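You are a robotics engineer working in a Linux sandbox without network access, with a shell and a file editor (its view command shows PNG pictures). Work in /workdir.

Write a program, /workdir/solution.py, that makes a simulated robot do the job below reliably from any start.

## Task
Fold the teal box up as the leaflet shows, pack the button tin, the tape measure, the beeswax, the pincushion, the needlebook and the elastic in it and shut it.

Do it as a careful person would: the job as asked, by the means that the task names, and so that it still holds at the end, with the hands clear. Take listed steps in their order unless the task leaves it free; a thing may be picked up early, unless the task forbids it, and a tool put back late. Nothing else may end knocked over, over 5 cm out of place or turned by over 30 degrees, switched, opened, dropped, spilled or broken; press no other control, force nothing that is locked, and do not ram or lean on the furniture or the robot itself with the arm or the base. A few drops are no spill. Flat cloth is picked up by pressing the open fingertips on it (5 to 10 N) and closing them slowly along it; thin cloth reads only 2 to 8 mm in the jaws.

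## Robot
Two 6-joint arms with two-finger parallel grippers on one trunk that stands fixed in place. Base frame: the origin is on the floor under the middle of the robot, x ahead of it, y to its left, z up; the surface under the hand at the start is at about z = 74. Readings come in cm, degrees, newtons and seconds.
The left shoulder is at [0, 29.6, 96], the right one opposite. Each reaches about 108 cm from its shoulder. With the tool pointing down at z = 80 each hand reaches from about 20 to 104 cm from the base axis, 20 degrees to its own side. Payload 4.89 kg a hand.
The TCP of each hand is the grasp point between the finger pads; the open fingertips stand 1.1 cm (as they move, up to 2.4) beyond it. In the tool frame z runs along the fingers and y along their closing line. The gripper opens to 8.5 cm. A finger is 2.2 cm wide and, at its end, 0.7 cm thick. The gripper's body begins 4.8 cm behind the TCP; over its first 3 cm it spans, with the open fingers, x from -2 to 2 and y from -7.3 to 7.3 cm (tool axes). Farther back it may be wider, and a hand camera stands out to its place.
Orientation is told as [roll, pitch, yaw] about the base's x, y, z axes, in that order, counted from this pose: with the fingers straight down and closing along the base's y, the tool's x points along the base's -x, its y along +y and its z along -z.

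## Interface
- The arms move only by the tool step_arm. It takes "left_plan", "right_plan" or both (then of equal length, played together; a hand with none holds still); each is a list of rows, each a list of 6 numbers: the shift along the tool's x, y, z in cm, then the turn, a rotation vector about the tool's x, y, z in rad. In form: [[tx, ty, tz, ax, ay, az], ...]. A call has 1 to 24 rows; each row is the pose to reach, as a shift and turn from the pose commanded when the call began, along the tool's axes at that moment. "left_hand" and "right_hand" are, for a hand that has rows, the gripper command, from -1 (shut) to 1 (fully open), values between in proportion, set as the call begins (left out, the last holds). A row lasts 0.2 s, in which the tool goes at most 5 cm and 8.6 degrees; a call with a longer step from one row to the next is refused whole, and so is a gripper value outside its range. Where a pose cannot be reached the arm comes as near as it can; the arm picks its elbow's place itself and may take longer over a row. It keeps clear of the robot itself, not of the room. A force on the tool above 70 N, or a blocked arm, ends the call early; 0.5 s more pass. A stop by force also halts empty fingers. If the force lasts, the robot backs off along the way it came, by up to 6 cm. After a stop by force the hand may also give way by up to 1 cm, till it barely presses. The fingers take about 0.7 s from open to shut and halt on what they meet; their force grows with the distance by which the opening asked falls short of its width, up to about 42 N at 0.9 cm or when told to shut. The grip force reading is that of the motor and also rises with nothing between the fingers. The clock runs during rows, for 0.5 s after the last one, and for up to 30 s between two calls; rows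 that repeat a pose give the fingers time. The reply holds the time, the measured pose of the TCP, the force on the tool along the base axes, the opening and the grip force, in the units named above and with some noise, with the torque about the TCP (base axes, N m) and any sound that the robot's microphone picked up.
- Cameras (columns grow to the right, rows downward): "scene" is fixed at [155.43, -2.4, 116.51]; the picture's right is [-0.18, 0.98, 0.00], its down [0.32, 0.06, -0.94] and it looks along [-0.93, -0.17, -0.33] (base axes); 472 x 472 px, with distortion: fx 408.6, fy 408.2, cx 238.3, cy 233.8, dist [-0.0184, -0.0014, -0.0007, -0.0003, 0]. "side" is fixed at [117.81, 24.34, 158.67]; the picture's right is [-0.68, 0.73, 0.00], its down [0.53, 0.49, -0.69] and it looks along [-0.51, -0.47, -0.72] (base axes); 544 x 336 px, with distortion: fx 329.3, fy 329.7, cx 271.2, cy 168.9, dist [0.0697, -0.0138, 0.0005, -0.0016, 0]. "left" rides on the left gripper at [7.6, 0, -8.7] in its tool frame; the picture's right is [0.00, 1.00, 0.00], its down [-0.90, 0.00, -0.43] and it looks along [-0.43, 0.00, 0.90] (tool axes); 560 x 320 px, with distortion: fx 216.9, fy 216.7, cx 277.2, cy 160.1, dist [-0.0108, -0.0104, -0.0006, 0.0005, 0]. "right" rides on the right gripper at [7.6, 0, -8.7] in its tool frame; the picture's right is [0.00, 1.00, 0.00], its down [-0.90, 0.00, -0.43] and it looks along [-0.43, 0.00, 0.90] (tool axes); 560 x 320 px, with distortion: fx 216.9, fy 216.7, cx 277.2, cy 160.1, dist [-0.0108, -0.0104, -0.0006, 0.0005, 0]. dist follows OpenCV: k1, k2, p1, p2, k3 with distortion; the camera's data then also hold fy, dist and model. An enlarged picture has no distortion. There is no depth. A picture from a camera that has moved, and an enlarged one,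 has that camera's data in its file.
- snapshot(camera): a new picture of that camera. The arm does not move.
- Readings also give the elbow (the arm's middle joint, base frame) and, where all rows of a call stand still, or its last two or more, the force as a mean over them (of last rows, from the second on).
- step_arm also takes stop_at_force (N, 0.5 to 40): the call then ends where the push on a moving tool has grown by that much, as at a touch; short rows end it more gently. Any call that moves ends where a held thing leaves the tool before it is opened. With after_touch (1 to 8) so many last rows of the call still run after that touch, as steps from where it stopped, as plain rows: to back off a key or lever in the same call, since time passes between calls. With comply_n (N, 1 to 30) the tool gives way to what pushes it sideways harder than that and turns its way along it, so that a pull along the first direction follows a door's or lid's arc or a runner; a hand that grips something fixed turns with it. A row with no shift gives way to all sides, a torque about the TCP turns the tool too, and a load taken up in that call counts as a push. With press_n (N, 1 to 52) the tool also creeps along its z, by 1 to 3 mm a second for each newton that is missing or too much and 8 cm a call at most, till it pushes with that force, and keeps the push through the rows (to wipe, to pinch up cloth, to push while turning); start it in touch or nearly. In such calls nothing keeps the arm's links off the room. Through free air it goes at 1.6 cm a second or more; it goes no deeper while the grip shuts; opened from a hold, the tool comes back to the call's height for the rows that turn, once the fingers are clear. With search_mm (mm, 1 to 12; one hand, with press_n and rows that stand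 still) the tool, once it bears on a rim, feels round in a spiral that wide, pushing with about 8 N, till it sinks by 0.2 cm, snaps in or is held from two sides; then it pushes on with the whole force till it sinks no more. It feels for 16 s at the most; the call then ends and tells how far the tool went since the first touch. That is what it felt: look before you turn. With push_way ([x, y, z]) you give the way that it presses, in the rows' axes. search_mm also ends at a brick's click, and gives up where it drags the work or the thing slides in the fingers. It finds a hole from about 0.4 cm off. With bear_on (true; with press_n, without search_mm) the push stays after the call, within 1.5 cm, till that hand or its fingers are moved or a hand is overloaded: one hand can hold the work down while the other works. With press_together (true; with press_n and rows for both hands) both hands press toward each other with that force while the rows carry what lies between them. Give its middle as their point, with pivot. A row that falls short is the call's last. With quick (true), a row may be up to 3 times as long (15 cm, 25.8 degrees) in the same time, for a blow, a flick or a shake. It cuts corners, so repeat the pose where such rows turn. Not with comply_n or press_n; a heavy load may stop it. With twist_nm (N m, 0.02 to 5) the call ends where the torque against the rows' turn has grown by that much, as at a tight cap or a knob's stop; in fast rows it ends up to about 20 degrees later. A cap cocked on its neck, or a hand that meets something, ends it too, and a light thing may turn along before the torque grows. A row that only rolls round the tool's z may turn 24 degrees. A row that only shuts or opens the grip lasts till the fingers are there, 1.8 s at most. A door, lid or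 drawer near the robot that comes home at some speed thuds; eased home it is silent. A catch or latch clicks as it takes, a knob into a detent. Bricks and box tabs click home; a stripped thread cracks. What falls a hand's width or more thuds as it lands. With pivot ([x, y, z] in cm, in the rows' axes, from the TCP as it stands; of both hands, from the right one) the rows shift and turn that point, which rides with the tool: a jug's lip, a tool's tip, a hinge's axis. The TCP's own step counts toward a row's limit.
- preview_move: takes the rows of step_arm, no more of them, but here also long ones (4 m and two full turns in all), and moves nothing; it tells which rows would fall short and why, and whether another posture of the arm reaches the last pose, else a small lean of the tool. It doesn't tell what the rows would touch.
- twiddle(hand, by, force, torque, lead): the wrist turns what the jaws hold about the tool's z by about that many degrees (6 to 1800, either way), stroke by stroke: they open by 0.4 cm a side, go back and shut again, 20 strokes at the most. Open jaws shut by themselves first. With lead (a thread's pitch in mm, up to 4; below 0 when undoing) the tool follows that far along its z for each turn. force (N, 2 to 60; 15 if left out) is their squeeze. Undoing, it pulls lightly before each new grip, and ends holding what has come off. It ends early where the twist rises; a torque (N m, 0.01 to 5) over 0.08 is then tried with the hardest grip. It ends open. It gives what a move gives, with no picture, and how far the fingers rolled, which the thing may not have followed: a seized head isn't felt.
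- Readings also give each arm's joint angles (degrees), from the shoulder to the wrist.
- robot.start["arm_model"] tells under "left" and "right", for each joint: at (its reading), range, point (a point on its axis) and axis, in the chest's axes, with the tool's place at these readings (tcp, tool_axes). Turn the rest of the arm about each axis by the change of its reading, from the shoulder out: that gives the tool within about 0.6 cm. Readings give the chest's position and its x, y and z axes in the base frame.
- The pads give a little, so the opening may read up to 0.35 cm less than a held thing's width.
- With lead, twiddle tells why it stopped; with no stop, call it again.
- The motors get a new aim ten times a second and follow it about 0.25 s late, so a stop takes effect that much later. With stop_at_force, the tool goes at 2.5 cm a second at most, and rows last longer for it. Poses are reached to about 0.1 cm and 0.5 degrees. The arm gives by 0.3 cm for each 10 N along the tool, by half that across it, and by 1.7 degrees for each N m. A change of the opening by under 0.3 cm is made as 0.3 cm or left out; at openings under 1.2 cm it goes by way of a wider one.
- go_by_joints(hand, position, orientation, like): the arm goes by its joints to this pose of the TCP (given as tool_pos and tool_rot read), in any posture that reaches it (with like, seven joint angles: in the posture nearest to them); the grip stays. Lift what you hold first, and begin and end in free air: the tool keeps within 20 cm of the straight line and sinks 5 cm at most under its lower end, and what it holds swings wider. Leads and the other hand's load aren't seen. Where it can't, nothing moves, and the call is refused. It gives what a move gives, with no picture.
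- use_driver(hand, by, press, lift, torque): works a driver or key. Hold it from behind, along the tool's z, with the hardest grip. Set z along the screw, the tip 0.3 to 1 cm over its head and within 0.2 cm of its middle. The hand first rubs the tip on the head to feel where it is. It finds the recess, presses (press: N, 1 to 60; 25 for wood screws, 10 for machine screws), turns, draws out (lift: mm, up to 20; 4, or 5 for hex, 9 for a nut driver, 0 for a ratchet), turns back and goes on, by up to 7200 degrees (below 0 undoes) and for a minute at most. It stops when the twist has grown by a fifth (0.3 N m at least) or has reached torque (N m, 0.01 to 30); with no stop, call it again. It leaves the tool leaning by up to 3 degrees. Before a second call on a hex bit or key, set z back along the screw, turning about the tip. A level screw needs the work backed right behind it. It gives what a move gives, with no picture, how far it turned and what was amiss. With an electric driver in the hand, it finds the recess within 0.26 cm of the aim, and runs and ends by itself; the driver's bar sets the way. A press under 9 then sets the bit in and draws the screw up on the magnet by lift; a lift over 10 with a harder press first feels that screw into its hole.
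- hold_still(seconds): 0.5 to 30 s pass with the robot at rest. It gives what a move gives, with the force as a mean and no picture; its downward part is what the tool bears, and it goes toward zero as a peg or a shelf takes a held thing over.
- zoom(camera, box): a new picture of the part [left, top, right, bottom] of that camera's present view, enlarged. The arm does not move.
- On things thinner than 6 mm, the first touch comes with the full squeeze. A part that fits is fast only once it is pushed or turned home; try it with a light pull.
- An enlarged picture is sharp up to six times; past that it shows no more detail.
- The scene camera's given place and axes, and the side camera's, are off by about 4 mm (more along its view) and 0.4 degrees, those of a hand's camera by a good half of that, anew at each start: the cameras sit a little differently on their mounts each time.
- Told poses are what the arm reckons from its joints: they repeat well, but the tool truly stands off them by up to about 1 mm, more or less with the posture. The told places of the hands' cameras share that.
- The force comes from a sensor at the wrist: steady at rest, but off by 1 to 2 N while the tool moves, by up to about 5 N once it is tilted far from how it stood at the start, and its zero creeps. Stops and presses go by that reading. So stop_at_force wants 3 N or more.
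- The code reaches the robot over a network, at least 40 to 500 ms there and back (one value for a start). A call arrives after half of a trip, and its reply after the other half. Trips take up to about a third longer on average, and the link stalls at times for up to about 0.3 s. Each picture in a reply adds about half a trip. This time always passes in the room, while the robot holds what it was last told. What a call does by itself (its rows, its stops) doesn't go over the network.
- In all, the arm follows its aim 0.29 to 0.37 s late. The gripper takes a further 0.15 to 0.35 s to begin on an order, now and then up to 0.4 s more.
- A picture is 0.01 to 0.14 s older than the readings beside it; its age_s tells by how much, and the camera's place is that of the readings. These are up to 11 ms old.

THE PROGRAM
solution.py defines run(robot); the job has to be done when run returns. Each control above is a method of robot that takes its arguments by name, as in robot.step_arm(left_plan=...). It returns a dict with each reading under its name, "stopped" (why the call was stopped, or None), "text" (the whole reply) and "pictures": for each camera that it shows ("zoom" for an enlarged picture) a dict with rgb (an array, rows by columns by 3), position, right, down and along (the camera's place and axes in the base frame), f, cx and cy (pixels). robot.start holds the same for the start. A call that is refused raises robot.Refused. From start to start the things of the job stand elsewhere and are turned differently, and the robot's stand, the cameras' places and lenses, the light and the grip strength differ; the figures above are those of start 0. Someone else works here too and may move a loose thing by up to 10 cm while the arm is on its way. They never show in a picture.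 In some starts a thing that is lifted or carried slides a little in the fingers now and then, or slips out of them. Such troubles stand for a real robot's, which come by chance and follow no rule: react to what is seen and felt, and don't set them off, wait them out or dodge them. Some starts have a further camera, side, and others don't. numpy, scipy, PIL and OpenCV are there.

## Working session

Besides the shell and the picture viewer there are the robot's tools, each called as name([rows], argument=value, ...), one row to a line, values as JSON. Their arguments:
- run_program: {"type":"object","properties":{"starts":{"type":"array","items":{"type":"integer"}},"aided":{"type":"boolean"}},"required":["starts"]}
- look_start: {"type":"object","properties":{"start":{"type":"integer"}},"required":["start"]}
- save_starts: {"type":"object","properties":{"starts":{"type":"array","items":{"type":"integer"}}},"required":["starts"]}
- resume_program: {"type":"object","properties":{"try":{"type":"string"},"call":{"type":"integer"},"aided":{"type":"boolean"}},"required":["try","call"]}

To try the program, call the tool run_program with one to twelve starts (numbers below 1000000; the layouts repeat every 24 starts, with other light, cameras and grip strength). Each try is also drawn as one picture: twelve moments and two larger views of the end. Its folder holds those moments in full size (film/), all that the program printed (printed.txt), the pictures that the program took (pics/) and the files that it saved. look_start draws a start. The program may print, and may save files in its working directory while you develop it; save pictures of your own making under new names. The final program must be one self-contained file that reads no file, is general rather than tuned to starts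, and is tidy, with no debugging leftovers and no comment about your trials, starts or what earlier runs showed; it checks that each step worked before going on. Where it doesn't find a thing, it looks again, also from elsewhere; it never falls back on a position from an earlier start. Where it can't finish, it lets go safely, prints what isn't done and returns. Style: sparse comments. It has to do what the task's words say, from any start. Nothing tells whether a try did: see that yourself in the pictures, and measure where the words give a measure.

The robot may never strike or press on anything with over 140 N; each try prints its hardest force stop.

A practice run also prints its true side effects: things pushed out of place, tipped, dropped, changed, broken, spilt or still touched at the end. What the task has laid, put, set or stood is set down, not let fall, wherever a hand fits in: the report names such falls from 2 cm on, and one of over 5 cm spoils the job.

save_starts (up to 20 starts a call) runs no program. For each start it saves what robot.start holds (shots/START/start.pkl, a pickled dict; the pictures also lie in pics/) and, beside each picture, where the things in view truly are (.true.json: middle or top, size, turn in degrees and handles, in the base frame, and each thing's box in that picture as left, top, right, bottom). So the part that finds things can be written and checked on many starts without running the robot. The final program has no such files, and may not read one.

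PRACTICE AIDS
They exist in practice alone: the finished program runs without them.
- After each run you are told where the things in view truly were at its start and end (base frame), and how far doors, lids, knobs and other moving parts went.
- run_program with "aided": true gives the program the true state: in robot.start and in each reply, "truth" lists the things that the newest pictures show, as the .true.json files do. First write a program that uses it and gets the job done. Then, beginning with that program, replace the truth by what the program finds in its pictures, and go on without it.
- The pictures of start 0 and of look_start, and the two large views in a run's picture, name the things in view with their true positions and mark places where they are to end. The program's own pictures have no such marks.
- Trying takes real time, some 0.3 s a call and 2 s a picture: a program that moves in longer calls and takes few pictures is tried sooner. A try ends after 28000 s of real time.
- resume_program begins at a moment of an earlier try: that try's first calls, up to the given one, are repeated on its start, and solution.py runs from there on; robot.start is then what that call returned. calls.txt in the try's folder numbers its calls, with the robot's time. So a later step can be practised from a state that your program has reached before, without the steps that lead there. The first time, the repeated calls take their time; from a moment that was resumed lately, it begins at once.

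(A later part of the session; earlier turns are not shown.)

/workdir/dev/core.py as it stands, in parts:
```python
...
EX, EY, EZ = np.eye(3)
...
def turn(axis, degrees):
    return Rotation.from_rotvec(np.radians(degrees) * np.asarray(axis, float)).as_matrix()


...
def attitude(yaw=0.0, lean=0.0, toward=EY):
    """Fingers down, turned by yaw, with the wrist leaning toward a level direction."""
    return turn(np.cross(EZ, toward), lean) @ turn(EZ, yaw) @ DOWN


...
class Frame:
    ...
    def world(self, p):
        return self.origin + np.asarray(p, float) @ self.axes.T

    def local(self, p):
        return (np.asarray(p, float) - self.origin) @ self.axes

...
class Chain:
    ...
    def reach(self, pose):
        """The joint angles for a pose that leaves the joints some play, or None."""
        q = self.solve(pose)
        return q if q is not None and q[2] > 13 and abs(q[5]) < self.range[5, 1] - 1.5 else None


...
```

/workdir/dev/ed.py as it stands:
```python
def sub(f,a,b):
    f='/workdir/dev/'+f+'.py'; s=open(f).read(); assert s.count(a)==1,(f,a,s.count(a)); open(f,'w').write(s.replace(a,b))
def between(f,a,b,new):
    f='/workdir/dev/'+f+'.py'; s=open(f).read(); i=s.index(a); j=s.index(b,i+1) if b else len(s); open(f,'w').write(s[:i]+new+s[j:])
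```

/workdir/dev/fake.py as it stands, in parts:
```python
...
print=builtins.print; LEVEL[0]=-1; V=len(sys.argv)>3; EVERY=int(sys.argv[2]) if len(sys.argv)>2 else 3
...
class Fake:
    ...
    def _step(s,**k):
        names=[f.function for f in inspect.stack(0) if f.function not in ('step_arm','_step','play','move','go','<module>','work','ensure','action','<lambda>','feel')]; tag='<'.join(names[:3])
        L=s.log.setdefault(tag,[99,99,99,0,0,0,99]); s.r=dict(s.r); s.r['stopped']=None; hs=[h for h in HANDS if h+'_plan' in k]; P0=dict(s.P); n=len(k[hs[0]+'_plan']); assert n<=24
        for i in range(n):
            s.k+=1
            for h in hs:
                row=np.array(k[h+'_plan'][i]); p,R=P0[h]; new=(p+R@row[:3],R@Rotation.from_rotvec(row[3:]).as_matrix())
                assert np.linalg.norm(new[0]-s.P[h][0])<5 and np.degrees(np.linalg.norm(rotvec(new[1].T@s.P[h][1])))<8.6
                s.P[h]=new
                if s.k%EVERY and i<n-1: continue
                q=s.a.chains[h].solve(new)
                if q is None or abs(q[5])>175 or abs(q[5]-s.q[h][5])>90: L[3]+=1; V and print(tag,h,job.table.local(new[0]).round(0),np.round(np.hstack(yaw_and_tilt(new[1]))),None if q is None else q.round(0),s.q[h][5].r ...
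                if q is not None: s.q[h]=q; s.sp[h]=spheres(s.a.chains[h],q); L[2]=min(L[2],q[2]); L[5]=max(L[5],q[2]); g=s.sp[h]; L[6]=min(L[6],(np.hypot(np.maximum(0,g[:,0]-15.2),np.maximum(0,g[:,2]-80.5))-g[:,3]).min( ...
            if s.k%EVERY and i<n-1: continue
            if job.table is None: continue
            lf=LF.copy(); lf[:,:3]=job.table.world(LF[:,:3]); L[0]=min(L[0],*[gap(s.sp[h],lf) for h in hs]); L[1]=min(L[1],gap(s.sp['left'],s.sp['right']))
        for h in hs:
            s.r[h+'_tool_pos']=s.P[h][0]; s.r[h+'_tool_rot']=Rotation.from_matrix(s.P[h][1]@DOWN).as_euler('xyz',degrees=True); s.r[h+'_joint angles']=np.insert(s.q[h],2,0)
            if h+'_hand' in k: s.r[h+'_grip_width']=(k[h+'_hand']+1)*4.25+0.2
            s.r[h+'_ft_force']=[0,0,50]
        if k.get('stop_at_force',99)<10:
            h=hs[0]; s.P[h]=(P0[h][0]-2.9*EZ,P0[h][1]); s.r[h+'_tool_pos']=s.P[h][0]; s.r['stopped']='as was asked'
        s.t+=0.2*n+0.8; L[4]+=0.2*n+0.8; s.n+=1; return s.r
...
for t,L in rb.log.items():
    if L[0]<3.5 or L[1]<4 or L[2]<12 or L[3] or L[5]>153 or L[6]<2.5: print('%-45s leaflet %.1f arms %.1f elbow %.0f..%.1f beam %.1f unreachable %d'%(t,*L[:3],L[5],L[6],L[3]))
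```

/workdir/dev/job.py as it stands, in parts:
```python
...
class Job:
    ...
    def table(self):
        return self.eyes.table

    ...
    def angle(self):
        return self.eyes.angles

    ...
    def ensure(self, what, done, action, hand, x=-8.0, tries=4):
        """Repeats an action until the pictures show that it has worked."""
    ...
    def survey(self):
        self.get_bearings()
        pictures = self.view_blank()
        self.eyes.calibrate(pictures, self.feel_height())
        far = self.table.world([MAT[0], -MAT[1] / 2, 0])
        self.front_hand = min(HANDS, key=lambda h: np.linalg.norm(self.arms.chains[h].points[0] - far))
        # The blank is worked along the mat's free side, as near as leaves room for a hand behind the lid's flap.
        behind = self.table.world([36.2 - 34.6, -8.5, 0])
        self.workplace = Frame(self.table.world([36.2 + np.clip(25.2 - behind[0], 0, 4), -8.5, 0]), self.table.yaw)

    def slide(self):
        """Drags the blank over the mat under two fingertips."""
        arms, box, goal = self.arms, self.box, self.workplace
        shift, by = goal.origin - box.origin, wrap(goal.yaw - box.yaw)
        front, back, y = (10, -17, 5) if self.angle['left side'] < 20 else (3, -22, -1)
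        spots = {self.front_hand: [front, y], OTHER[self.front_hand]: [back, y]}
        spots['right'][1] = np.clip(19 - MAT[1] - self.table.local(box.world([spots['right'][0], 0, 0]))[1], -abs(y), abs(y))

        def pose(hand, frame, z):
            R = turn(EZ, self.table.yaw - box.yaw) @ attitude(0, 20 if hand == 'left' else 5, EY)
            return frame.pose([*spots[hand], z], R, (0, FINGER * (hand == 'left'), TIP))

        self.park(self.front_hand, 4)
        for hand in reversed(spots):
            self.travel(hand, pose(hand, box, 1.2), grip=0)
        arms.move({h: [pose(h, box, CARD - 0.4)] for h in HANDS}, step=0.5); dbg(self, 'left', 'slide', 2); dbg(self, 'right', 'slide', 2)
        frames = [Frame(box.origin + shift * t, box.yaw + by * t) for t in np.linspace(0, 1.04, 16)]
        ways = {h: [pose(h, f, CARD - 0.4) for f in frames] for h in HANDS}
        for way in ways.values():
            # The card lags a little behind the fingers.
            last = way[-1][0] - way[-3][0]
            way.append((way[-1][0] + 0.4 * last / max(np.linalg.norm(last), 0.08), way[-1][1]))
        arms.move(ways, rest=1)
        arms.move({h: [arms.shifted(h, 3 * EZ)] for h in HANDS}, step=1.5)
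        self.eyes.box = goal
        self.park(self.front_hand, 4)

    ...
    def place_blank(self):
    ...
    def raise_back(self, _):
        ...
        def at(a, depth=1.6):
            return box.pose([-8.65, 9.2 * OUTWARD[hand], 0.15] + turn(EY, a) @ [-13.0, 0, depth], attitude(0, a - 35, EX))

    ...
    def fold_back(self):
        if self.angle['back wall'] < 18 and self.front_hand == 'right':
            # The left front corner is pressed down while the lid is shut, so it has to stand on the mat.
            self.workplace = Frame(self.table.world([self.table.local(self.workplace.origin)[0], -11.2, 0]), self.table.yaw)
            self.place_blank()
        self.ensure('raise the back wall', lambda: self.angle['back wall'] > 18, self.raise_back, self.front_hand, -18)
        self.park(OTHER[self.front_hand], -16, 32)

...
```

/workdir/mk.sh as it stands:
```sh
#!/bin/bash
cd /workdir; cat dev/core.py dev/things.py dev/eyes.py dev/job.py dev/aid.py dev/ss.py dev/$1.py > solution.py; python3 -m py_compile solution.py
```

```bash
cd /workdir && python3 - <<'P'
import sys; sys.path.insert(0,'dev')
from ed import *
sub('fake',"L=s.log.setdefault(tag,[99,99,99,0,0])","L=s.log.setdefault(tag,[99,99,99,0,0,0,99])")
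sub('fake',"L[2]=min(L[2],q[2])","L[2]=min(L[2],q[2]); L[5]=max(L[5],q[2]); g=s.sp[h]; L[6]=min(L[6],(np.hypot(np.maximum(0,g[:,0]-15.2),np.maximum(0,g[:,2]-80.5))-g[:,3]).min())")
sub('fake',"""or L[3]: print('%-45s leaflet %.1f arms %.1f elbow %.0f unreachable %d'%(t,*L[:4]))""","""or L[3] or L[5]>153 or L[6]<2.5: print('%-45s leaflet %.1f arms %.1f elbow %.0f..%.1f beam %.1f unreachable %d'%(t,*L[:3],L[5],L[6],L[3]))""")
P
nproc; time (for s in 0 1 5 8 17; do (python3 dev/fake.py $s 2 > /tmp/f$s.txt 2>&1 &) ; done; sleep 1; while pgrep -f fake.py >/dev/null; do sleep 1; done); for s in 0 1 5 8 17; do echo == $s; cat /tmp/f$s.txt; done
```

```text
2
== 0
The box is folded, packed and shut.
time 605 calls 233
travel<lift_edge<fold_panel                   leaflet 2.6 arms 4.0 elbow 54..141.7 beam 2.2 unreachable 0
lift_edge<fold_panel<wall                     leaflet 3.2 arms 7.7 elbow 97..111.6 beam 34.8 unreachable 0
fold_panel<wall<fold_side                     leaflet 2.7 arms 3.8 elbow 95..111.9 beam 34.8 unreachable 0
tuck_front<roll<fold_front                    leaflet 14.6 arms 2.0 elbow 34..87.8 beam 38.9 unreachable 0
lift_off<tuck_front<roll                      leaflet 17.4 arms 2.5 elbow 83..84.4 beam 43.1 unreachable 0
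fold_panel<crease_lid                         leaflet 3.6 arms 3.4 elbow 99..141.4 beam 15.2 unreachable 0
lift_edge<fold_panel<flap                     leaflet 31.0 arms 2.8 elbow 99..120.3 beam 3.2 unreachable 0
fold_panel<flap<crease_lid                    leaflet 31.2 arms 2.1 elbow 99..120.7 beam 2.2 unreachable 0
travel<raise_back<fold_back                   leaflet 6.2 arms 13.9 elbow 99..156.4 beam 9.0 unreachable 0
raise_back<fold_back                          leaflet 5.8 arms 6.4 elbow 73..156.4 beam 6.8 unreachable 0
lead_flap<shut_lid<shut                       leaflet 15.1 arms 3.4 elbow 61..105.9 beam 34.2 unreachable 0
shut_lid<shut                                 leaflet 14.8 arms 3.4 elbow 99..134.3 beam 12.1 unreachable 0
lift_off<shut_lid<shut                        leaflet 14.9 arms 3.5 elbow 99..105.8 beam 33.8 unreachable 0
== 1
slow 3.8699655480000006 ['go', 'travel', 'pick', 'pack']
The box is folded, packed and shut.
time 606 calls 233
travel<lift_edge<fold_panel                   leaflet 2.6 arms 4.0 elbow 46..138.8 beam 4.1 unreachable 0
lift_edge<fold_panel<wall                     leaflet 3.2 arms 7.7 elbow 93..108.1 beam 36.8 unreachable 0
fold_panel<wall<fold_side                     leaflet 2.5 arms 3.8 elbow 91..108.5 beam 36.7 unreachable 0
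tuck_front<roll<fold_front                    leaflet 12.3 arms 2.0 elbow 22..83.8 beam 37.0 unreachable 0
lift_off<tuck_front<roll                      leaflet 17.7 arms 3.0 elbow 78..79.9 beam 44.0 unreachable 0
fold_panel<crease_lid                         leaflet 3.2 arms 3.4 elbow 99..138.8 beam 17.3 unreachable 0
lift_edge<fold_panel<flap                     leaflet 32.1 arms 2.9 elbow 99..119.0 beam 4.7 unreachable 0
fold_panel<flap<crease_lid                    leaflet 32.0 arms 2.1 elbow 99..119.0 beam 4.5 unreachable 0
travel<raise_back<fold_back                   leaflet 7.0 arms 13.8 elbow 99..154.2 beam 11.0 unreachable 0
raise_back<fold_back                          leaflet 6.2 arms 6.4 elbow 68..154.0 beam 6.7 unreachable 0
pick<pack                                     leaflet 4.0 arms 40.9 elbow 12..41.8 beam 31.0 unreachable 0
lead_flap<shut_lid<shut                       leaflet 15.1 arms 3.4 elbow 55..102.6 beam 35.9 unreachable 0
shut_lid<shut                                 leaflet 14.8 arms 3.4 elbow 99..132.1 beam 13.5 unreachable 0
lift_off<shut_lid<shut                        leaflet 15.0 arms 3.5 elbow 99..102.4 beam 35.6 unreachable 0
== 5
The box is folded, packed and shut.
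time 605 calls 233
travel<lift_edge<fold_panel                   leaflet 3.4 arms 4.0 elbow 60..145.4 beam 2.2 unreachable 0
fold_panel<wall<fold_side                     leaflet 3.6 arms 3.8 elbow 89..114.4 beam 34.8 unreachable 0
tuck_front<roll<fold_front                    leaflet 17.7 arms 2.0 elbow 42..92.6 beam 40.5 unreachable 0
lift_off<tuck_front<roll                      leaflet 17.8 arms 2.5 elbow 87..89.1 beam 43.1 unreachable 0
fold_panel<crease_lid                         leaflet 4.8 arms 3.4 elbow 99..145.2 beam 15.2 unreachable 0
lift_edge<fold_panel<flap                     leaflet 31.0 arms 2.8 elbow 99..112.4 beam 3.1 unreachable 0
fold_panel<flap<crease_lid                    leaflet 31.2 arms 2.1 elbow 99..112.8 beam 2.2 unreachable 0
travel<raise_back<fold_back                   leaflet 7.7 arms 13.9 elbow 99..162.7 beam 9.0 unreachable 0
raise_back<fold_back                          leaflet 7.4 arms 6.4 elbow 76..162.6 beam 6.4 unreachable 0
lead_flap<shut_lid<shut                       leaflet 15.5 arms 3.4 elbow 66..110.4 beam 33.9 unreachable 0
shut_lid<shut                                 leaflet 15.2 arms 3.4 elbow 99..127.7 beam 12.5 unreachable 0
lift_off<shut_lid<shut                        leaflet 15.3 arms 3.5 elbow 99..110.3 beam 33.5 unreachable 0
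== 8
The box is folded, packed and shut.
time 606 calls 233
travel<lift_edge<fold_panel                   leaflet 3.4 arms 4.0 elbow 52..142.2 beam 4.1 unreachable 0
fold_panel<wall<fold_side                     leaflet 3.2 arms 3.8 elbow 85..111.0 beam 36.7 unreachable 0
tuck_front<roll<fold_front                    leaflet 16.4 arms 2.1 elbow 33..88.6 beam 39.2 unreachable 0
lift_off<tuck_front<roll                      leaflet 18.0 arms 3.0 elbow 83..84.7 beam 44.2 unreachable 0
fold_panel<crease_lid                         leaflet 4.3 arms 3.4 elbow 99..142.3 beam 17.3 unreachable 0
lift_edge<fold_panel<flap                     leaflet 32.1 arms 2.9 elbow 99..111.1 beam 4.7 unreachable 0
fold_panel<flap<crease_lid                    leaflet 32.0 arms 2.1 elbow 99..111.2 beam 4.5 unreachable 0
travel<raise_back<fold_back                   leaflet 8.3 arms 13.8 elbow 99..160.0 beam 10.8 unreachable 0
raise_back<fold_back                          leaflet 7.9 arms 6.4 elbow 71..159.7 beam 6.4 unreachable 0
lead_flap<shut_lid<shut                       leaflet 15.5 arms 3.4 elbow 61..107.0 beam 35.7 unreachable 0
shut_lid<shut                                 leaflet 15.2 arms 3.5 elbow 99..125.7 beam 13.9 unreachable 0
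lift_off<shut_lid<shut                        leaflet 15.6 arms 3.7 elbow 99..106.5 beam 36.1 unreachable 0
== 17
The box is folded, packed and shut.
time 604 calls 228
travel<hover<park                             leaflet 9.3 arms 2.5 elbow 24..151.7 beam 11.0 unreachable 0
travel<lift_edge<fold_panel                   leaflet 5.1 arms 2.7 elbow 54..159.4 beam 6.1 unreachable 0
fold_panel<wall<fold_side                     leaflet 5.0 arms 3.8 elbow 55..147.9 beam 19.1 unreachable 0
travel<start_ear<turn_in                      leaflet 9.5 arms 4.6 elbow 10..150.9 beam 13.8 unreachable 0
start_ear<turn_in<fold_side                   leaflet 6.8 arms 7.6 elbow 14..156.1 beam 12.8 unreachable 0
travel<fold_ear<turn_in                       leaflet 7.1 arms 9.8 elbow 12..154.5 beam 12.7 unreachable 0
lift_off<release<travel                       leaflet 7.8 arms 7.9 elbow 47..155.7 beam 11.6 unreachable 0
tuck_front<roll<fold_front                    leaflet 28.3 arms 2.1 elbow 95..120.8 beam 33.0 unreachable 0
lift_off<tuck_front<roll                      leaflet 29.2 arms 2.5 elbow 99..119.1 beam 34.2 unreachable 0
travel<hold<crease_lid                        leaflet 9.0 arms 6.1 elbow 98..155.8 beam 11.4 unreachable 0
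hold<crease_lid                               leaflet 9.0 arms 13.2 elbow 99..155.8 beam 11.3 unreachable 0
lift_edge<fold_panel<crease_lid               leaflet 7.6 arms 5.9 elbow 99..158.6 beam 6.9 unreachable 0
fold_panel<crease_lid                         leaflet 7.3 arms 3.4 elbow 99..159.6 beam 6.3 unreachable 0
lift_edge<fold_panel<flap                     leaflet 32.1 arms 2.9 elbow 99..133.9 beam 6.5 unreachable 0
fold_panel<flap<crease_lid                    leaflet 32.0 arms 2.1 elbow 99..134.3 beam 6.4 unreachable 0
travel<hold_corner<tip_lid                    leaflet 3.5 arms 15.1 elbow 30..83.3 beam 35.9 unreachable 0
hold_corner<tip_lid<shut_lid                  leaflet 3.2 arms 15.1 elbow 40..40.1 beam 35.8 unreachable 0
lift_off<release<back_up                      leaflet 4.6 arms 4.0 elbow 38..38.8 beam 36.3 unreachable 0
lead_flap<shut_lid<shut                       leaflet 30.3 arms 3.4 elbow 99..128.1 beam 29.3 unreachable 0
shut_lid<shut                                 leaflet 10.5 arms 3.4 elbow 99..128.7 beam 14.7 unreachable 0
lift_off<shut_lid<shut                        leaflet 32.0 arms 3.5 elbow 99..128.3 beam 28.7 unreachable 0
real	0m23.598s
user	0m0.118s
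sys	0m0.089s
```

```bash
cd /workdir && python3 - <<'P'
import sys; sys.path.insert(0,'dev')
from ed import *
sub('core',"q[2] > 13 and abs","13 < q[2] < 157 and abs")
between('job',"        # The blank is worked along","    def slide(",'''        # The blank is worked along the mat's free side, as near as leaves the arms room behind the lid and beside it.
        x = 36.2 + np.clip(25.2 - self.table.world([1.6, -8.5, 0])[0], 0, 4)
        beside = self.table.local(self.arms.chains['left'].points[0])[:2] - [x - 21, 6]
        self.workplace = Frame(self.table.world([x, -8.5 - np.clip(31 - np.linalg.norm(beside), 0, 2.7), 0]), self.table.yaw)

''')
sub('job',"turn(EY, a) @ [-13.0, 0, depth], attitude(0, a - 35, EX))","turn(EY, a) @ [-11.5, 0, depth], attitude(0, a - 25, EX))")
between('job',"        if self.angle['back wall'] < 18 and self.front_hand == 'right':","        self.ensure('raise the back wall'",'''        if self.angle['back wall'] < 18:
            # The corner that is held while the lid is shut has to stand on the mat, and clear of the leaflets.
            y = -11.2 if self.front_hand == 'right' else -8.5
            self.workplace = Frame(self.table.world([self.table.local(self.workplace.origin)[0], y, 0]), self.table.yaw)
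            self.place_blank()
''')
P
cat > fk.sh <<'P'
#!/bin/bash
cd /workdir; printf '%s\n' "$@" | xargs -P2 -I{} sh -c 'python3 dev/fake.py {} 2 > /tmp/f{}.txt 2>&1'
for s in "$@"; do echo == $s; grep -E "${G:-.}" /tmp/f$s.txt; done
P
chmod +x fk.sh; ./fk.sh 17; G='raise|TROUBLE|Trying|Not|NOREACH' ./fk.sh 5 8 1 4
```

```text
== 17
The box is folded, packed and shut.
time 626 calls 236
travel<hover<park                             leaflet 7.4 arms 2.2 elbow 24..147.9 beam 12.4 unreachable 0
travel<lift_edge<fold_panel                   leaflet 2.9 arms 2.3 elbow 54..155.2 beam 7.9 unreachable 0
lift_edge<fold_panel<wall                     leaflet 3.4 arms 7.7 elbow 57..144.2 beam 21.3 unreachable 0
fold_panel<wall<fold_side                     leaflet 2.7 arms 3.8 elbow 55..144.7 beam 20.9 unreachable 0
travel<start_ear<turn_in                      leaflet 7.3 arms 4.6 elbow 12..147.0 beam 15.5 unreachable 0
tuck_front<roll<fold_front                    leaflet 25.9 arms 2.1 elbow 91..117.1 beam 34.6 unreachable 0
lift_off<tuck_front<roll                      leaflet 26.8 arms 2.5 elbow 99..115.5 beam 35.8 unreachable 0
lift_edge<fold_panel<crease_lid               leaflet 5.8 arms 5.9 elbow 99..154.5 beam 8.6 unreachable 0
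fold_panel<crease_lid                         leaflet 5.4 arms 3.4 elbow 99..155.4 beam 8.1 unreachable 0
lift_edge<fold_panel<flap                     leaflet 29.9 arms 2.4 elbow 99..129.7 beam 8.2 unreachable 0
fold_panel<flap<crease_lid                    leaflet 29.6 arms 2.1 elbow 99..130.1 beam 8.2 unreachable 0
travel<hold_corner<tip_lid                    leaflet 3.5 arms 15.1 elbow 35..81.3 beam 35.9 unreachable 0
hold_corner<tip_lid<shut_lid                  leaflet 3.2 arms 15.1 elbow 40..40.1 beam 35.8 unreachable 0
lift_off<release<back_up                      leaflet 3.8 arms 4.0 elbow 38..39.5 beam 36.1 unreachable 0
lead_flap<shut_lid<shut                       leaflet 30.3 arms 3.4 elbow 99..128.1 beam 29.3 unreachable 0
shut_lid<shut                                 leaflet 10.5 arms 3.5 elbow 99..128.7 beam 16.5 unreachable 0
lift_off<shut_lid<shut                        leaflet 32.4 arms 3.7 elbow 99..127.8 beam 29.7 unreachable 0
== 5
travel<raise_back<fold_back                   leaflet 7.3 arms 13.8 elbow 99..156.3 beam 12.4 unreachable 0
raise_back<fold_back                          leaflet 6.8 arms 5.1 elbow 69..157.1 beam 10.7 unreachable 0
== 8
travel<raise_back<fold_back                   leaflet 8.7 arms 13.7 elbow 99..153.6 beam 14.3 unreachable 0
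raise_back<fold_back                          leaflet 7.0 arms 5.1 elbow 63..154.2 beam 11.3 unreachable 0
== 1
== 4
travel<raise_back<fold_back                   leaflet 7.3 arms 13.8 elbow 99..156.3 beam 12.4 unreachable 0
raise_back<fold_back                          leaflet 6.8 arms 5.1 elbow 69..157.1 beam 10.7 unreachable 0
```

```bash
cd /workdir && python3 - <<'P'
import sys; sys.path.insert(0,'dev')
from ed import *
sub('job',"turn(EY, a) @ [-11.5, 0, depth], attitude(0, a - 25, EX))","turn(EY, a) @ [-11.2, 0, depth], attitude(0, a - 20, EX))")
sub('fake',"or L[5]>153 or","or L[5]>150 or")
P
G='raise|TROUBLE|Trying|Not|NOREACH|\.\.15' ./fk.sh 5 8 1 17 6 11
```

```text
== 5
travel<raise_back<fold_back                   leaflet 6.8 arms 13.8 elbow 99..153.1 beam 13.8 unreachable 0
raise_back<fold_back                          leaflet 6.5 arms 4.8 elbow 65..154.3 beam 12.0 unreachable 0
travel<tip_lid<shut_lid                       leaflet 17.0 arms 21.0 elbow 90..151.3 beam 12.2 unreachable 0
tip_lid<shut_lid<shut                         leaflet 15.1 arms 6.3 elbow 99..152.3 beam 10.5 unreachable 0
== 8
travel<raise_back<fold_back                   leaflet 8.0 arms 13.6 elbow 99..150.3 beam 15.7 unreachable 0
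raise_back<fold_back                          leaflet 6.9 arms 4.8 elbow 59..151.4 beam 13.7 unreachable 0
travel<tip_lid<shut_lid                       leaflet 18.5 arms 21.2 elbow 85..150.1 beam 13.4 unreachable 0
tip_lid<shut_lid<shut                         leaflet 16.1 arms 6.3 elbow 99..150.6 beam 12.4 unreachable 0
== 1
== 17
travel<lift_edge<fold_panel                   leaflet 2.9 arms 2.3 elbow 54..155.2 beam 7.9 unreachable 0
start_ear<turn_in<fold_side                   leaflet 4.6 arms 7.6 elbow 15..152.2 beam 14.5 unreachable 0
travel<fold_ear<turn_in                       leaflet 4.8 arms 9.8 elbow 13..150.6 beam 14.4 unreachable 0
lift_off<release<travel                       leaflet 5.5 arms 8.3 elbow 47..151.4 beam 13.2 unreachable 0
travel<hold<crease_lid                        leaflet 6.9 arms 6.1 elbow 98..151.4 beam 12.5 unreachable 0
hold<crease_lid                               leaflet 6.9 arms 12.8 elbow 99..151.4 beam 12.0 unreachable 0
lift_edge<fold_panel<crease_lid               leaflet 5.8 arms 5.9 elbow 99..154.5 beam 8.6 unreachable 0
fold_panel<crease_lid                         leaflet 5.4 arms 3.4 elbow 99..155.4 beam 8.1 unreachable 0
raise_back<fold_back                          leaflet 35.7 arms 4.8 elbow 99..150.3 beam 7.2 unreachable 0
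== 6
travel<raise_back<fold_back                   leaflet 6.8 arms 13.8 elbow 99..153.0 beam 13.8 unreachable 0
raise_back<fold_back                          leaflet 6.5 arms 4.8 elbow 65..154.3 beam 12.0 unreachable 0
travel<tip_lid<shut_lid                       leaflet 17.0 arms 21.0 elbow 90..151.3 beam 12.2 unreachable 0
tip_lid<shut_lid<shut                         leaflet 15.1 arms 6.3 elbow 99..152.3 beam 10.5 unreachable 0
== 11
travel<raise_back<fold_back                   leaflet 6.8 arms 13.8 elbow 99..153.1 beam 13.8 unreachable 0
raise_back<fold_back                          leaflet 6.5 arms 4.8 elbow 65..154.3 beam 12.0 unreachable 0
travel<tip_lid<shut_lid                       leaflet 17.1 arms 21.0 elbow 90..151.3 beam 12.2 unreachable 0
tip_lid<shut_lid<shut                         leaflet 15.1 arms 6.3 elbow 99..152.4 beam 10.5 unreachable 0
```

```bash
cd /workdir; G='TROUBLE|Trying|Not|NOREACH|\.\.15[5-9]|\.\.16|unreachable [1-9]|leaflet (-|0|1\.)|arms (-|0|1\.)|beam (-|0|1\.)' ./fk.sh 0 2 3 7 9 10 12 13 14 15 16 18 19 20 21 22 23 41 65 89 | tr '\n' ' ' | sed 's/==/\n==/g' | cut -c1-400; ./mk.sh x5
```

```text
== 0 
== 2 
== 3 
== 7 
== 9 
== 10 
== 12 
== 13 
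== 14 
== 15 
== 16 
== 18 
== 19 
== 20 
== 21 
== 22 
== 23 
== 41 travel<lift_edge<fold_panel                   leaflet 2.9 arms 2.3 elbow 54..155.2 beam 7.9 unreachable 0 fold_panel<crease_lid                         leaflet 5.4 arms 3.4 elbow 99..155.4 beam 8.1 unreachable 0 
== 65 travel<lift_edge<fold_panel                   leaflet 2.9 arms 2.3 elbow 54..155.2 beam 7.9 unreachable 0 fold_panel<crease_lid                         leaflet 5.4 arms 3.4 elbow 99..155.4 beam 8.1 unreachable 0 
== 89 travel<lift_edge<fold_panel                   leaflet 2.9 arms 2.3 elbow 53..155.2 beam 7.9 unreachable 0 fold_panel<crease_lid                         leaflet 5.4 arms 3.4 elbow 99..155.4 beam 8.1 unreachable 0 
```

run_program(starts=[17,5,8,41,4,9], aided=true)

```text
start 17: the program ran to its end; ended at 843 s after 360 calls; force stops 0; side effects: none; picture: runs/056_start17/film.png
truly, at the start (base frame, cm): teal box middle [60.7, 26.5, 74.3], turned 103.0 degrees; button tin middle [101.1, 43.2, 75.9], turned -135.0 degrees; teal box inside top [60.5, 26.5, 74.4], turned 103.0 degrees; tape measure middle [88.4, 43.2, 75.8], turned -135.0 degrees; beeswax middle [88.4, 55.9, 75.8], turned -135.0 degrees; pincushion middle [94.7, 36.8, 75.9], turned -135.0 degrees; needlebook middle [94.8, 49.5, 75.8], turned -131.0 degrees; elastic middle [82.0, 49.5, 75.8], turned -138.0 degrees; teal box left lid wing middle [41.4, 10.4, 74.3], turned to 0.0 degrees (shut 90.0, open 0.0); teal box left back ear middle [52.6, 12.0, 74.3], turned to 0.0 degrees (shut 90.0, open 0.0); teal box right side middle [57.9, 38.5, 74.3], turned to 0.0 degrees (shut 90.0, open 0.0); teal box right back ear middle [46.9, 35.9, 74.3], turned to 0.0 degrees (shut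 90.0, open 0.0); teal box lid middle [39.2, 21.5, 74.3], turned to -0.0 degrees (shut 90.0, open 0.0); teal box back wall middle [49.7, 23.9, 74.3], turned to -0.0 degrees (shut 90.0, open 0.0); teal box right front ear middle [68.8, 41.1, 74.3], turned to -0.0 degrees (shut 90.0, open 0.0); teal box left side middle [63.5, 14.6, 74.3], turned to -0.0 degrees (shut 90.0, open 0.0)
truly, at the end (base frame, cm): teal box middle [52.4, 28.5, 74.3], turned 134.0 degrees; button tin middle [51.2, 34.7, 75.4], turned -60.0 degrees; teal box inside top [52.3, 28.4, 74.4], turned 134.0 degrees; tape measure middle [52.1, 28.7, 75.3], turned -102.0 degrees; beeswax middle [57.1, 24.9, 75.3], turned -167.0 degrees; pincushion middle [56.9, 30.3, 75.4], turned -93.0 degrees; needlebook middle [46.0, 29.2, 75.3], turned 3.0 degrees; elastic middle [51.9, 22.8, 75.3], turned -140.0 degrees; teal box lid flap middle [31.6, 8.6, 85.7], turned to 48.9 degrees (shut 90.0, open 0.0); teal box lid middle [37.4, 14.1, 80.1], turned to -1.9 degrees (shut 90.0, open 0.0); teal box left lid wing middle [44.0, 8.0, 82.1], turned to 97.1 degrees (shut 90.0, open 0.0); teal box right lid wing middle [31.4, 21.2, 82.1], turned to 90.2 degrees (shut 90.0, open 0.0); teal box left front ear middle [63.1, 29.4, 77.0], turned to 89.6 degrees (shut 90.0, open 0.0); teal box left side middle [59.1, 21.5, 76.9], turned to 89.3 degrees (shut 90.0, open 0.0); teal box wall top middle [58.4, 34.3, 79.6], turned to 91.2 degrees (shut 90.0, open 0.0); teal box inner wall middle [58.1, 34.0, 76.9], turned to 88.0 degrees (shut 90.0, open 0.0)
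truly, parts that move: teal box left lid wing turns from 90 (shut) to 0 (open) degrees: 0 at the start, 0 to 167.7 on the way, 97.1 at the end; teal box left back ear turns from 90 (shut) to 0 (open) degrees: 0 at the start, -55.2 to 169.3 on the way, 90.4 at the end; teal box right side turns from 90 (shut) to 0 (open) degrees: 0 at the start, 0 to 158.4 on the way, 90 at the end; teal box right back ear turns from 90 (shut) to 0 (open) degrees: 0 at the start, -70.1 to 166.8 on the way, 92.5 at the end; teal box lid turns from 90 (shut) to 0 (open) degrees: -0 at the start, -2 to 0.1 on the way, -1.9 at the end; teal box back wall turns from 90 (shut) to 0 (open) degrees: -0 at the start, -0.1 to 27 on the way, 27 at the end; teal box right front ear turns from 90 (shut) to 0 (open) degrees: -0 at the start, -70.2 to 167.3 on the way, 89.6 at the end; teal box left side turns from 90 (shut) to 0 (open) degrees: -0 at the start, -0 to 154 on the way, 89.3 at the end
END

start 5: the program ran to its end; ended at 834 s after 357 calls; force stops 0; side effects: none; picture: runs/056_start5/film.png
truly, at the start (base frame, cm): teal box middle [63.2, -16.9, 74.3], turned 102.0 degrees; button tin middle [102.0, -36.0, 75.9], turned -180.0 degrees; teal box inside top [63.1, -16.9, 74.4], turned 102.0 degrees; tape measure middle [93.0, -27.0, 75.8], turned -180.0 degrees; beeswax middle [102.0, -18.0, 75.8], turned -180.0 degrees; pincushion middle [93.0, -36.0, 75.9], turned -180.0 degrees; needlebook middle [102.0, -27.0, 75.8], turned -176.0 degrees; elastic middle [93.0, -18.0, 75.8], turned 177.0 degrees; helicopter leaflet middle [48.0, -53.9, 87.3], turned 0.0 degrees; teal box left back ear middle [54.8, -31.3, 74.3], turned to 0.0 degrees (shut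 90.0, open 0.0); teal box left lid wing middle [43.6, -32.6, 74.3], turned to 0.0 degrees (shut 90.0, open 0.0); teal box left side middle [65.8, -28.9, 74.3], turned to 0.0 degrees (shut 90.0, open 0.0); teal box right side middle [60.7, -4.8, 74.3], turned to 0.0 degrees (shut 90.0, open 0.0); teal box back wall middle [52.2, -19.3, 74.3], turned to -0.0 degrees (shut 90.0, open 0.0); teal box lid middle [41.6, -21.5, 74.3], turned to 0.0 degrees (shut 90.0, open 0.0); teal box right back ear middle [49.6, -7.2, 74.3], turned to 0.0 degrees (shut 90.0, open 0.0)
truly, at the end (base frame, cm): teal box middle [59.9, -14.0, 74.3], turned 91.0 degrees; button tin middle [63.5, -19.4, 75.4], turned 172.0 degrees; teal box inside top [59.7, -14.0, 74.4], turned 91.0 degrees; tape measure middle [59.8, -14.5, 75.3], turned 178.0 degrees; beeswax middle [60.9, -8.3, 75.3], turned -128.0 degrees; pincushion middle [64.3, -12.2, 75.4], turned -127.0 degrees; needlebook middle [56.0, -19.1, 75.3], turned 42.0 degrees; elastic middle [55.6, -10.4, 75.3], turned -177.0 degrees; teal box left back ear middle [51.7, -20.8, 76.9], turned to 89.5 degrees (shut 90.0, open 0.0); teal box lid middle [59.2, -14.0, 79.3], turned to 93.8 degrees (shut 90.0, open 0.0); teal box left lid wing middle [59.6, -23.2, 77.3], turned to 89.7 degrees (shut 90.0, open 0.0); teal box back wall middle [51.1, -14.1, 76.9], turned to 87.7 degrees (shut 90.0, open 0.0); teal box left side middle [60.1, -23.6, 76.9], turned to 90.3 degrees (shut 90.0, open 0.0); teal box right back ear middle [51.4, -7.5, 76.9], turned to 89.5 degrees (shut 90.0, open 0.0); teal box wall top middle [68.3, -13.9, 79.5], turned to 93.8 degrees (shut 90.0, open 0.0); teal box left front ear middle [68.4, -20.6, 76.9], turned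 to 89.6 degrees (shut 90.0, open 0.0)
truly, parts that move: teal box left back ear turns from 90 (shut) to 0 (open) degrees: 0 at the start, -66.6 to 166.8 on the way, 89.5 at the end; teal box left lid wing turns from 90 (shut) to 0 (open) degrees: 0 at the start, 0 to 168.8 on the way, 89.7 at the end; teal box left side turns from 90 (shut) to 0 (open) degrees: 0 at the start, 0 to 157.4 on the way, 90.3 at the end; teal box right side turns from 90 (shut) to 0 (open) degrees: 0 at the start, -0.6 to 150.9 on the way, 90.8 at the end; teal box back wall turns from 90 (shut) to 0 (open) degrees: -0 at the start, -0.1 to 90.5 on the way, 87.7 at the end; teal box lid turns from 90 (shut) to 0 (open) degrees: 0 at the start, -3.4 to 93.8 on the way, 93.8 at the end; teal box right back ear turns from 90 (shut) to 0 (open) degrees: 0 at the start, -44.2 to 168.6 on the way, 89.5 at the end; teal box right lid wing turns from 90 (shut) to 0 (open) degrees: 0 at the start, -2.9 to 165.2 on the way, 94.3 at the end
END

start 8: the program ran to its end; ended at 788 s after 339 calls; force stops 0; side effects: none; picture: runs/056_start8/film.png
truly, at the start (base frame, cm): teal box middle [68.4, -23.3, 74.3], turned 80.0 degrees; button tin middle [107.0, -36.0, 75.9], turned -180.0 degrees; teal box inside top [68.2, -23.3, 74.4], turned 80.0 degrees; tape measure middle [98.0, -27.0, 75.8], turned -180.0 degrees; beeswax middle [107.0, -18.0, 75.8], turned -180.0 degrees; pincushion middle [98.0, -36.0, 75.9], turned -180.0 degrees; needlebook middle [107.0, -27.0, 75.8], turned -176.0 degrees; elastic middle [98.0, -18.0, 75.8], turned 177.0 degrees; helicopter leaflet middle [53.0, -53.9, 87.3], turned 0.0 degrees; teal box left back ear middle [55.1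, -33.4, 74.3], turned to 0.0 degrees (shut 90.0, open 0.0); teal box left side middle [66.2, -35.4, 74.3], turned to 0.0 degrees (shut 90.0, open 0.0); teal box left lid wing middle [44.3, -30.4, 74.3], turned to 0.0 degrees (shut 90.0, open 0.0); lower rotor middle [67.5, -67.3, 74.7], turned 0.0 degrees; teal box left front ear middle [77.3, -37.4, 74.3], turned to -0.0 degrees (shut 90.0, open 0.0); teal box back wall middle [57.3, -21.3, 74.3], turned to -0.0 degrees (shut 90.0, open 0.0); teal box right lid wing middle [48.3, -8.2, 74.3], turned to 0.0 degrees (shut 90.0, open 0.0)
truly, at the end (base frame, cm): teal box middle [62.3, -14.4, 74.3], turned 90.0 degrees; button tin middle [65.6, -20.1, 75.4], turned 167.0 degrees; teal box inside top [62.1, -14.4, 74.4], turned 90.0 degrees; tape measure middle [62.3, -14.7, 75.3], turned 178.0 degrees; beeswax middle [63.4, -8.3, 75.3], turned -127.0 degrees; pincushion middle [66.8, -12.6, 75.4], turned -126.0 degrees; needlebook middle [58.2, -19.4, 75.3], turned 42.0 degrees; elastic middle [58.0, -10.6, 75.3], turned -177.0 degrees; teal box left back ear middle [54.0, -21.2, 77.0], turned to 89.5 degrees (shut 90.0, open 0.0); teal box lid middle [61.6, -14.4, 79.5], turned to 93.1 degrees (shut 90.0, open 0.0); teal box left lid wing middle [62.0, -23.6, 77.4], turned to 90.2 degrees (shut 90.0, open 0.0); teal box back wall middle [53.5, -14.5, 76.9], turned to 87.7 degrees (shut 90.0, open 0.0); teal box left side middle [62.4, -24.1, 76.9], turned to 89.4 degrees (shut 90.0, open 0.0); teal box right back ear middle [53.9, -7.8, 77.0], turned to 89.5 degrees (shut 90.0, open 0.0); teal box wall top middle [70.7, -14.4, 79.6], turned to 90.4 degrees (shut 90.0, open 0.0); teal box left front ear middle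 [70.7, -21.1, 77.0], turned to 89.6 degrees (shut 90.0, open 0.0)
truly, parts that move: teal box left back ear turns from 90 (shut) to 0 (open) degrees: 0 at the start, -59.5 to 168.2 on the way, 89.5 at the end; teal box left side turns from 90 (shut) to 0 (open) degrees: 0 at the start, 0 to 155.2 on the way, 89.4 at the end; teal box left lid wing turns from 90 (shut) to 0 (open) degrees: 0 at the start, 0 to 169.3 on the way, 90.2 at the end; teal box left front ear turns from 90 (shut) to 0 (open) degrees: -0 at the start, -59.6 to 169.5 on the way, 89.6 at the end; teal box back wall turns from 90 (shut) to 0 (open) degrees: -0 at the start, -0.1 to 90.5 on the way, 87.7 at the end; teal box right lid wing turns from 90 (shut) to 0 (open) degrees: 0 at the start, -2.3 to 165.9 on the way, 94.5 at the end; teal box right back ear turns from 90 (shut) to 0 (open) degrees: 0 at the start, -51 to 166.1 on the way, 89.5 at the end; teal box right side turns from 90 (shut) to 0 (open) degrees: 0 at the start, -1 to 152.8 on the way, 89.2 at the end
END

start 41: the program ran to its end; ended at 902 s after 361 calls; force stops 0; side effects: none; picture: runs/056_start41/film.png
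truly, at the start (base frame, cm): teal box middle [60.7, 26.5, 74.3], turned 103.0 degrees; button tin middle [101.1, 43.2, 75.9], turned -135.0 degrees; teal box inside top [60.5, 26.5, 74.4], turned 103.0 degrees; tape measure middle [88.4, 43.2, 75.8], turned -135.0 degrees; beeswax middle [88.4, 55.9, 75.8], turned -135.0 degrees; pincushion middle [94.7, 36.8, 75.9], turned -135.0 degrees; needlebook middle [94.8, 49.5, 75.8], turned -131.0 degrees; elastic middle [82.0, 49.5, 75.8], turned -138.0 degrees; teal box right side middle [57.9, 38.5, 74.3], turned to 0.0 degrees (shut 90.0, open 0.0); teal box right back ear middle [46.9, 35.9, 74.3], turned to 0.0 degrees (shut 90.0, open 0.0); teal box right front ear middle [68.8, 41.1, 74.3], turned to -0.0 degrees (shut 90.0, open 0.0); teal box left lid wing middle [41.4, 10.4, 74.3], turned to 0.0 degrees (shut 90.0, open 0.0); teal box left back ear middle [52.6, 12.0, 74.3], turned to 0.0 degrees (shut 90.0, open 0.0); teal box right lid wing middle [36.3, 32.3, 74.3], turned to 0.0 degrees (shut 90.0, open 0.0); teal box lid middle [39.2, 21.5, 74.3], turned to -0.0 degrees (shut 90.0, open 0.0); teal box back wall middle [49.7, 23.9, 74.3], turned to -0.0 degrees (shut 90.0, open 0.0)
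truly, at the end (base frame, cm): teal box middle [51.7, 28.6, 74.3], turned 134.0 degrees; button tin middle [50.6, 34.8, 75.4], turned -60.0 degrees; teal box inside top [51.5, 28.4, 74.4], turned 134.0 degrees; tape measure middle [51.5, 28.8, 75.3], turned -102.0 degrees; beeswax middle [56.5, 25.1, 75.3], turned -167.0 degrees; pincushion middle [56.2, 30.5, 75.4], turned -94.0 degrees; needlebook middle [45.4, 29.2, 75.3], turned 3.0 degrees; elastic middle [51.3, 22.8, 75.3], turned -139.0 degrees; teal box lid flap middle [31.2, 8.6, 86.0], turned to 49.3 degrees (shut 90.0, open 0.0); teal box lid middle [36.8, 14.1, 80.3], turned to -0.7 degrees (shut 90.0, open 0.0); teal box left lid wing middle [43.5, 8.1, 82.2], turned to 98.2 degrees (shut 90.0, open 0.0); teal box right lid wing middle [30.8, 21.1, 82.3], turned to 90.0 degrees (shut 90.0, open 0.0); teal box left side middle [58.4, 21.7, 76.9], turned to 90.7 degrees (shut 90.0, open 0.0); teal box left front ear middle [62.3, 29.6, 76.9], turned to 89.6 degrees (shut 90.0, open 0.0); teal box wall top middle [57.6, 34.4, 79.5], turned to 94.9 degrees (shut 90.0, open 0.0); teal box inner wall middle [57.4, 34.1, 76.9], turned to 84.4 degrees (shut 90.0, open 0.0)
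truly, parts that move: teal box right side turns from 90 (shut) to 0 (open) degrees: 0 at the start, 0 to 154 on the way, 89.9 at the end; teal box right back ear turns from 90 (shut) to 0 (open) degrees: 0 at the start, -55.6 to 166.4 on the way, 90 at the end; teal box right front ear turns from 90 (shut) to 0 (open) degrees: -0 at the start, -55.7 to 168.8 on the way, 89.6 at the end; teal box left lid wing turns from 90 (shut) to 0 (open) degrees: 0 at the start, 0 to 169.2 on the way, 98.2 at the end; teal box left back ear turns from 90 (shut) to 0 (open) degrees: 0 at the start, -36.8 to 167.6 on the way, 89.6 at the end; teal box right lid wing turns from 90 (shut) to 0 (open) degrees: 0 at the start, -0.1 to 163.4 on the way, 90 at the end; teal box lid turns from 90 (shut) to 0 (open) degrees: -0 at the start, -0.7 to 0.7 on the way, -0.7 at the end; teal box back wall turns from 90 (shut) to 0 (open) degrees: -0 at the start, -0 to 26.8 on the way, 26.8 at the end
END

start 4: the program ran to its end; ended at 872 s after 345 calls; force stops 0; side effects: none; picture: runs/056_start4/film.png
truly, at the start (base frame, cm): teal box middle [59.8, -23.9, 74.3], turned 115.0 degrees; button tin middle [102.0, -36.0, 75.9], turned -180.0 degrees; teal box inside top [59.7, -24.0, 74.5], turned 115.0 degrees; tape measure middle [93.0, -27.0, 75.8], turned -180.0 degrees; beeswax middle [102.0, -18.0, 75.8], turned -180.0 degrees; pincushion middle [93.0, -36.0, 75.9], turned -180.0 degrees; needlebook middle [102.0, -27.0, 75.8], turned -176.0 degrees; elastic middle [93.0, -18.0, 75.8], turned 177.0 degrees; helicopter leaflet middle [48.0, -53.9, 87.3], turned 0.0 degrees; teal box right front ear middle [65.0, -8.1, 74.3], turned to 0.1 degrees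 (shut 90.0, open 0.0); teal box right side middle [54.7, -12.7, 74.3], turned to 0.1 degrees (shut 90.0, open 0.0); teal box left back ear middle [54.7, -39.8, 74.4], turned to 0.0 degrees (shut 90.0, open 0.0); teal box left side middle [64.9, -35.2, 74.4], turned to -0.0 degrees (shut 90.0, open 0.0); teal box right back ear middle [44.5, -17.4, 74.3], turned to 0.0 degrees (shut 90.0, open 0.0); teal box left lid wing middle [44.1, -43.5, 74.4], turned to 0.0 degrees (shut 90.0, open 0.0); teal box front wall middle [70.1, -19.2, 74.3], turned to -0.0 degrees (shut 90.0, open 0.0)
truly, at the end (base frame, cm): teal box middle [60.2, -14.2, 74.3], turned 91.0 degrees; button tin middle [63.8, -19.5, 75.4], turned 169.0 degrees; teal box inside top [60.0, -14.2, 74.4], turned 91.0 degrees; tape measure middle [60.1, -14.6, 75.3], turned 178.0 degrees; beeswax middle [61.1, -8.3, 75.3], turned -127.0 degrees; pincushion middle [64.4, -12.2, 75.4], turned -176.0 degrees; needlebook middle [56.0, -19.2, 75.3], turned 42.0 degrees; elastic middle [55.7, -10.4, 75.3], turned -176.0 degrees; teal box left back ear middle [52.0, -21.0, 76.9], turned to 89.5 degrees (shut 90.0, open 0.0); teal box lid middle [59.5, -14.2, 79.4], turned to 93.4 degrees (shut 90.0, open 0.0); teal box left lid wing middle [60.0, -23.4, 77.3], turned to 90.0 degrees (shut 90.0, open 0.0); teal box back wall middle [51.4, -14.4, 76.9], turned to 87.7 degrees (shut 90.0, open 0.0); teal box left side middle [60.4, -23.8, 76.9], turned to 91.2 degrees (shut 90.0, open 0.0); teal box right back ear middle [51.7, -7.6, 76.9], turned to 89.5 degrees (shut 90.0, open 0.0); teal box wall top middle [68.6, -14.0, 79.5], turned to 93.9 degrees (shut 90.0, open 0.0); teal box left front ear middle [68.7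, -20.7, 76.9], turned to 89.6 degrees (shut 90.0, open 0.0)
truly, parts that move: teal box right front ear turns from 90 (shut) to 0 (open) degrees: 0.1 at the start, -49.1 to 170 on the way, 89.6 at the end; teal box right side turns from 90 (shut) to 0 (open) degrees: 0.1 at the start, -2.1 to 152.2 on the way, 90.2 at the end; teal box left back ear turns from 90 (shut) to 0 (open) degrees: 0 at the start, -62.9 to 168.1 on the way, 89.5 at the end; teal box left side turns from 90 (shut) to 0 (open) degrees: -0 at the start, -0 to 156.2 on the way, 91.2 at the end; teal box right back ear turns from 90 (shut) to 0 (open) degrees: 0 at the start, -49.1 to 167.7 on the way, 89.5 at the end; teal box left lid wing turns from 90 (shut) to 0 (open) degrees: 0 at the start, 0 to 168 on the way, 90 at the end; teal box front wall turns from 90 (shut) to 0 (open) degrees: -0 at the start, -0 to 89.9 on the way, 89.5 at the end; teal box wall top turns from 90 (shut) to 0 (open) degrees: -0 at the start, -0 to 151 on the way, 93.9 at the end
END

start 9: the program ran to its end; ended at 828 s after 337 calls; force stops 0; side effects: none; picture: runs/056_start9/film.png
truly, at the start (base frame, cm): teal box middle [61.5, -12.3, 74.3], turned 75.0 degrees; button tin middle [102.0, -31.0, 75.9], turned 180.0 degrees; teal box inside top [61.4, -12.3, 74.4], turned 75.0 degrees; tape measure middle [93.0, -22.0, 75.8], turned 180.0 degrees; beeswax middle [102.0, -13.0, 75.8], turned 180.0 degrees; pincushion middle [93.0, -31.0, 75.9], turned 180.0 degrees; needlebook middle [102.0, -22.1, 75.8], turned -176.0 degrees; elastic middle [93.0, -13.0, 75.8], turned 177.0 degrees; teal box right back ear middle [53.9, 2.5, 74.3], turned to 0.0 degrees (shut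 90.0, open 0.0); teal box right lid wing middle [42.8, 4.5, 74.3], turned to 0.0 degrees (shut 90.0, open 0.0); helicopter leaflet middle [48.0, -48.9, 87.3], turned 0.0 degrees; teal box right side middle [64.8, -0.4, 74.3], turned to -0.0 degrees (shut 90.0, open 0.0); teal box left back ear middle [47.4, -21.2, 74.3], turned to 0.0 degrees (shut 90.0, open 0.0); teal box left side middle [58.3, -24.2, 74.3], turned to 0.0 degrees (shut 90.0, open 0.0); teal box left lid wing middle [36.9, -17.3, 74.3], turned to 0.0 degrees (shut 90.0, open 0.0); teal box back wall middle [50.6, -9.3, 74.3], turned to -0.0 degrees (shut 90.0, open 0.0)
truly, at the end (base frame, cm): teal box middle [60.2, -9.3, 74.3], turned 90.0 degrees; button tin middle [63.2, -14.3, 75.4], turned 180.0 degrees; teal box inside top [60.0, -9.3, 74.4], turned 90.0 degrees; tape measure middle [60.1, -9.5, 75.3], turned -139.0 degrees; beeswax middle [61.2, -3.4, 75.3], turned -134.0 degrees; pincushion middle [64.8, -7.3, 75.4], turned -127.0 degrees; needlebook middle [56.2, -14.0, 75.3], turned 43.0 degrees; elastic middle [55.8, -5.4, 75.3], turned -177.0 degrees; teal box left back ear middle [51.8, -16.0, 76.9], turned to 89.5 degrees (shut 90.0, open 0.0); teal box lid middle [59.4, -9.3, 79.4], turned to 93.2 degrees (shut 90.0, open 0.0); teal box left lid wing middle [59.7, -18.5, 77.4], turned to 90.2 degrees (shut 90.0, open 0.0); teal box back wall middle [51.4, -9.3, 76.9], turned to 87.7 degrees (shut 90.0, open 0.0); teal box left side middle [60.1, -19.0, 76.9], turned to 89.4 degrees (shut 90.0, open 0.0); teal box right back ear middle [51.8, -2.6, 76.9], turned to 89.5 degrees (shut 90.0, open 0.0); teal box wall top middle [68.5, -9.3, 79.6], turned to 92.1 degrees (shut 90.0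, open 0.0); teal box left front ear middle [68.5, -16.1, 76.9], turned to 89.6 degrees (shut 90.0, open 0.0)
truly, parts that move: teal box right back ear turns from 90 (shut) to 0 (open) degrees: 0 at the start, -69.7 to 167.4 on the way, 89.5 at the end; teal box right lid wing turns from 90 (shut) to 0 (open) degrees: 0 at the start, -1.7 to 165.5 on the way, 94.7 at the end; teal box right side turns from 90 (shut) to 0 (open) degrees: -0 at the start, -0.4 to 158.2 on the way, 90.2 at the end; teal box left back ear turns from 90 (shut) to 0 (open) degrees: 0 at the start, -59.3 to 166.3 on the way, 89.5 at the end; teal box left side turns from 90 (shut) to 0 (open) degrees: 0 at the start, 0 to 155.1 on the way, 89.4 at the end; teal box left lid wing turns from 90 (shut) to 0 (open) degrees: 0 at the start, 0 to 167.3 on the way, 90.2 at the end; teal box back wall turns from 90 (shut) to 0 (open) degrees: -0 at the start, -0.1 to 90.5 on the way, 87.7 at the end; teal box lid turns from 90 (shut) to 0 (open) degrees: -0 at the start, -0.7 to 93.2 on the way, 93.2 at the end
END
```

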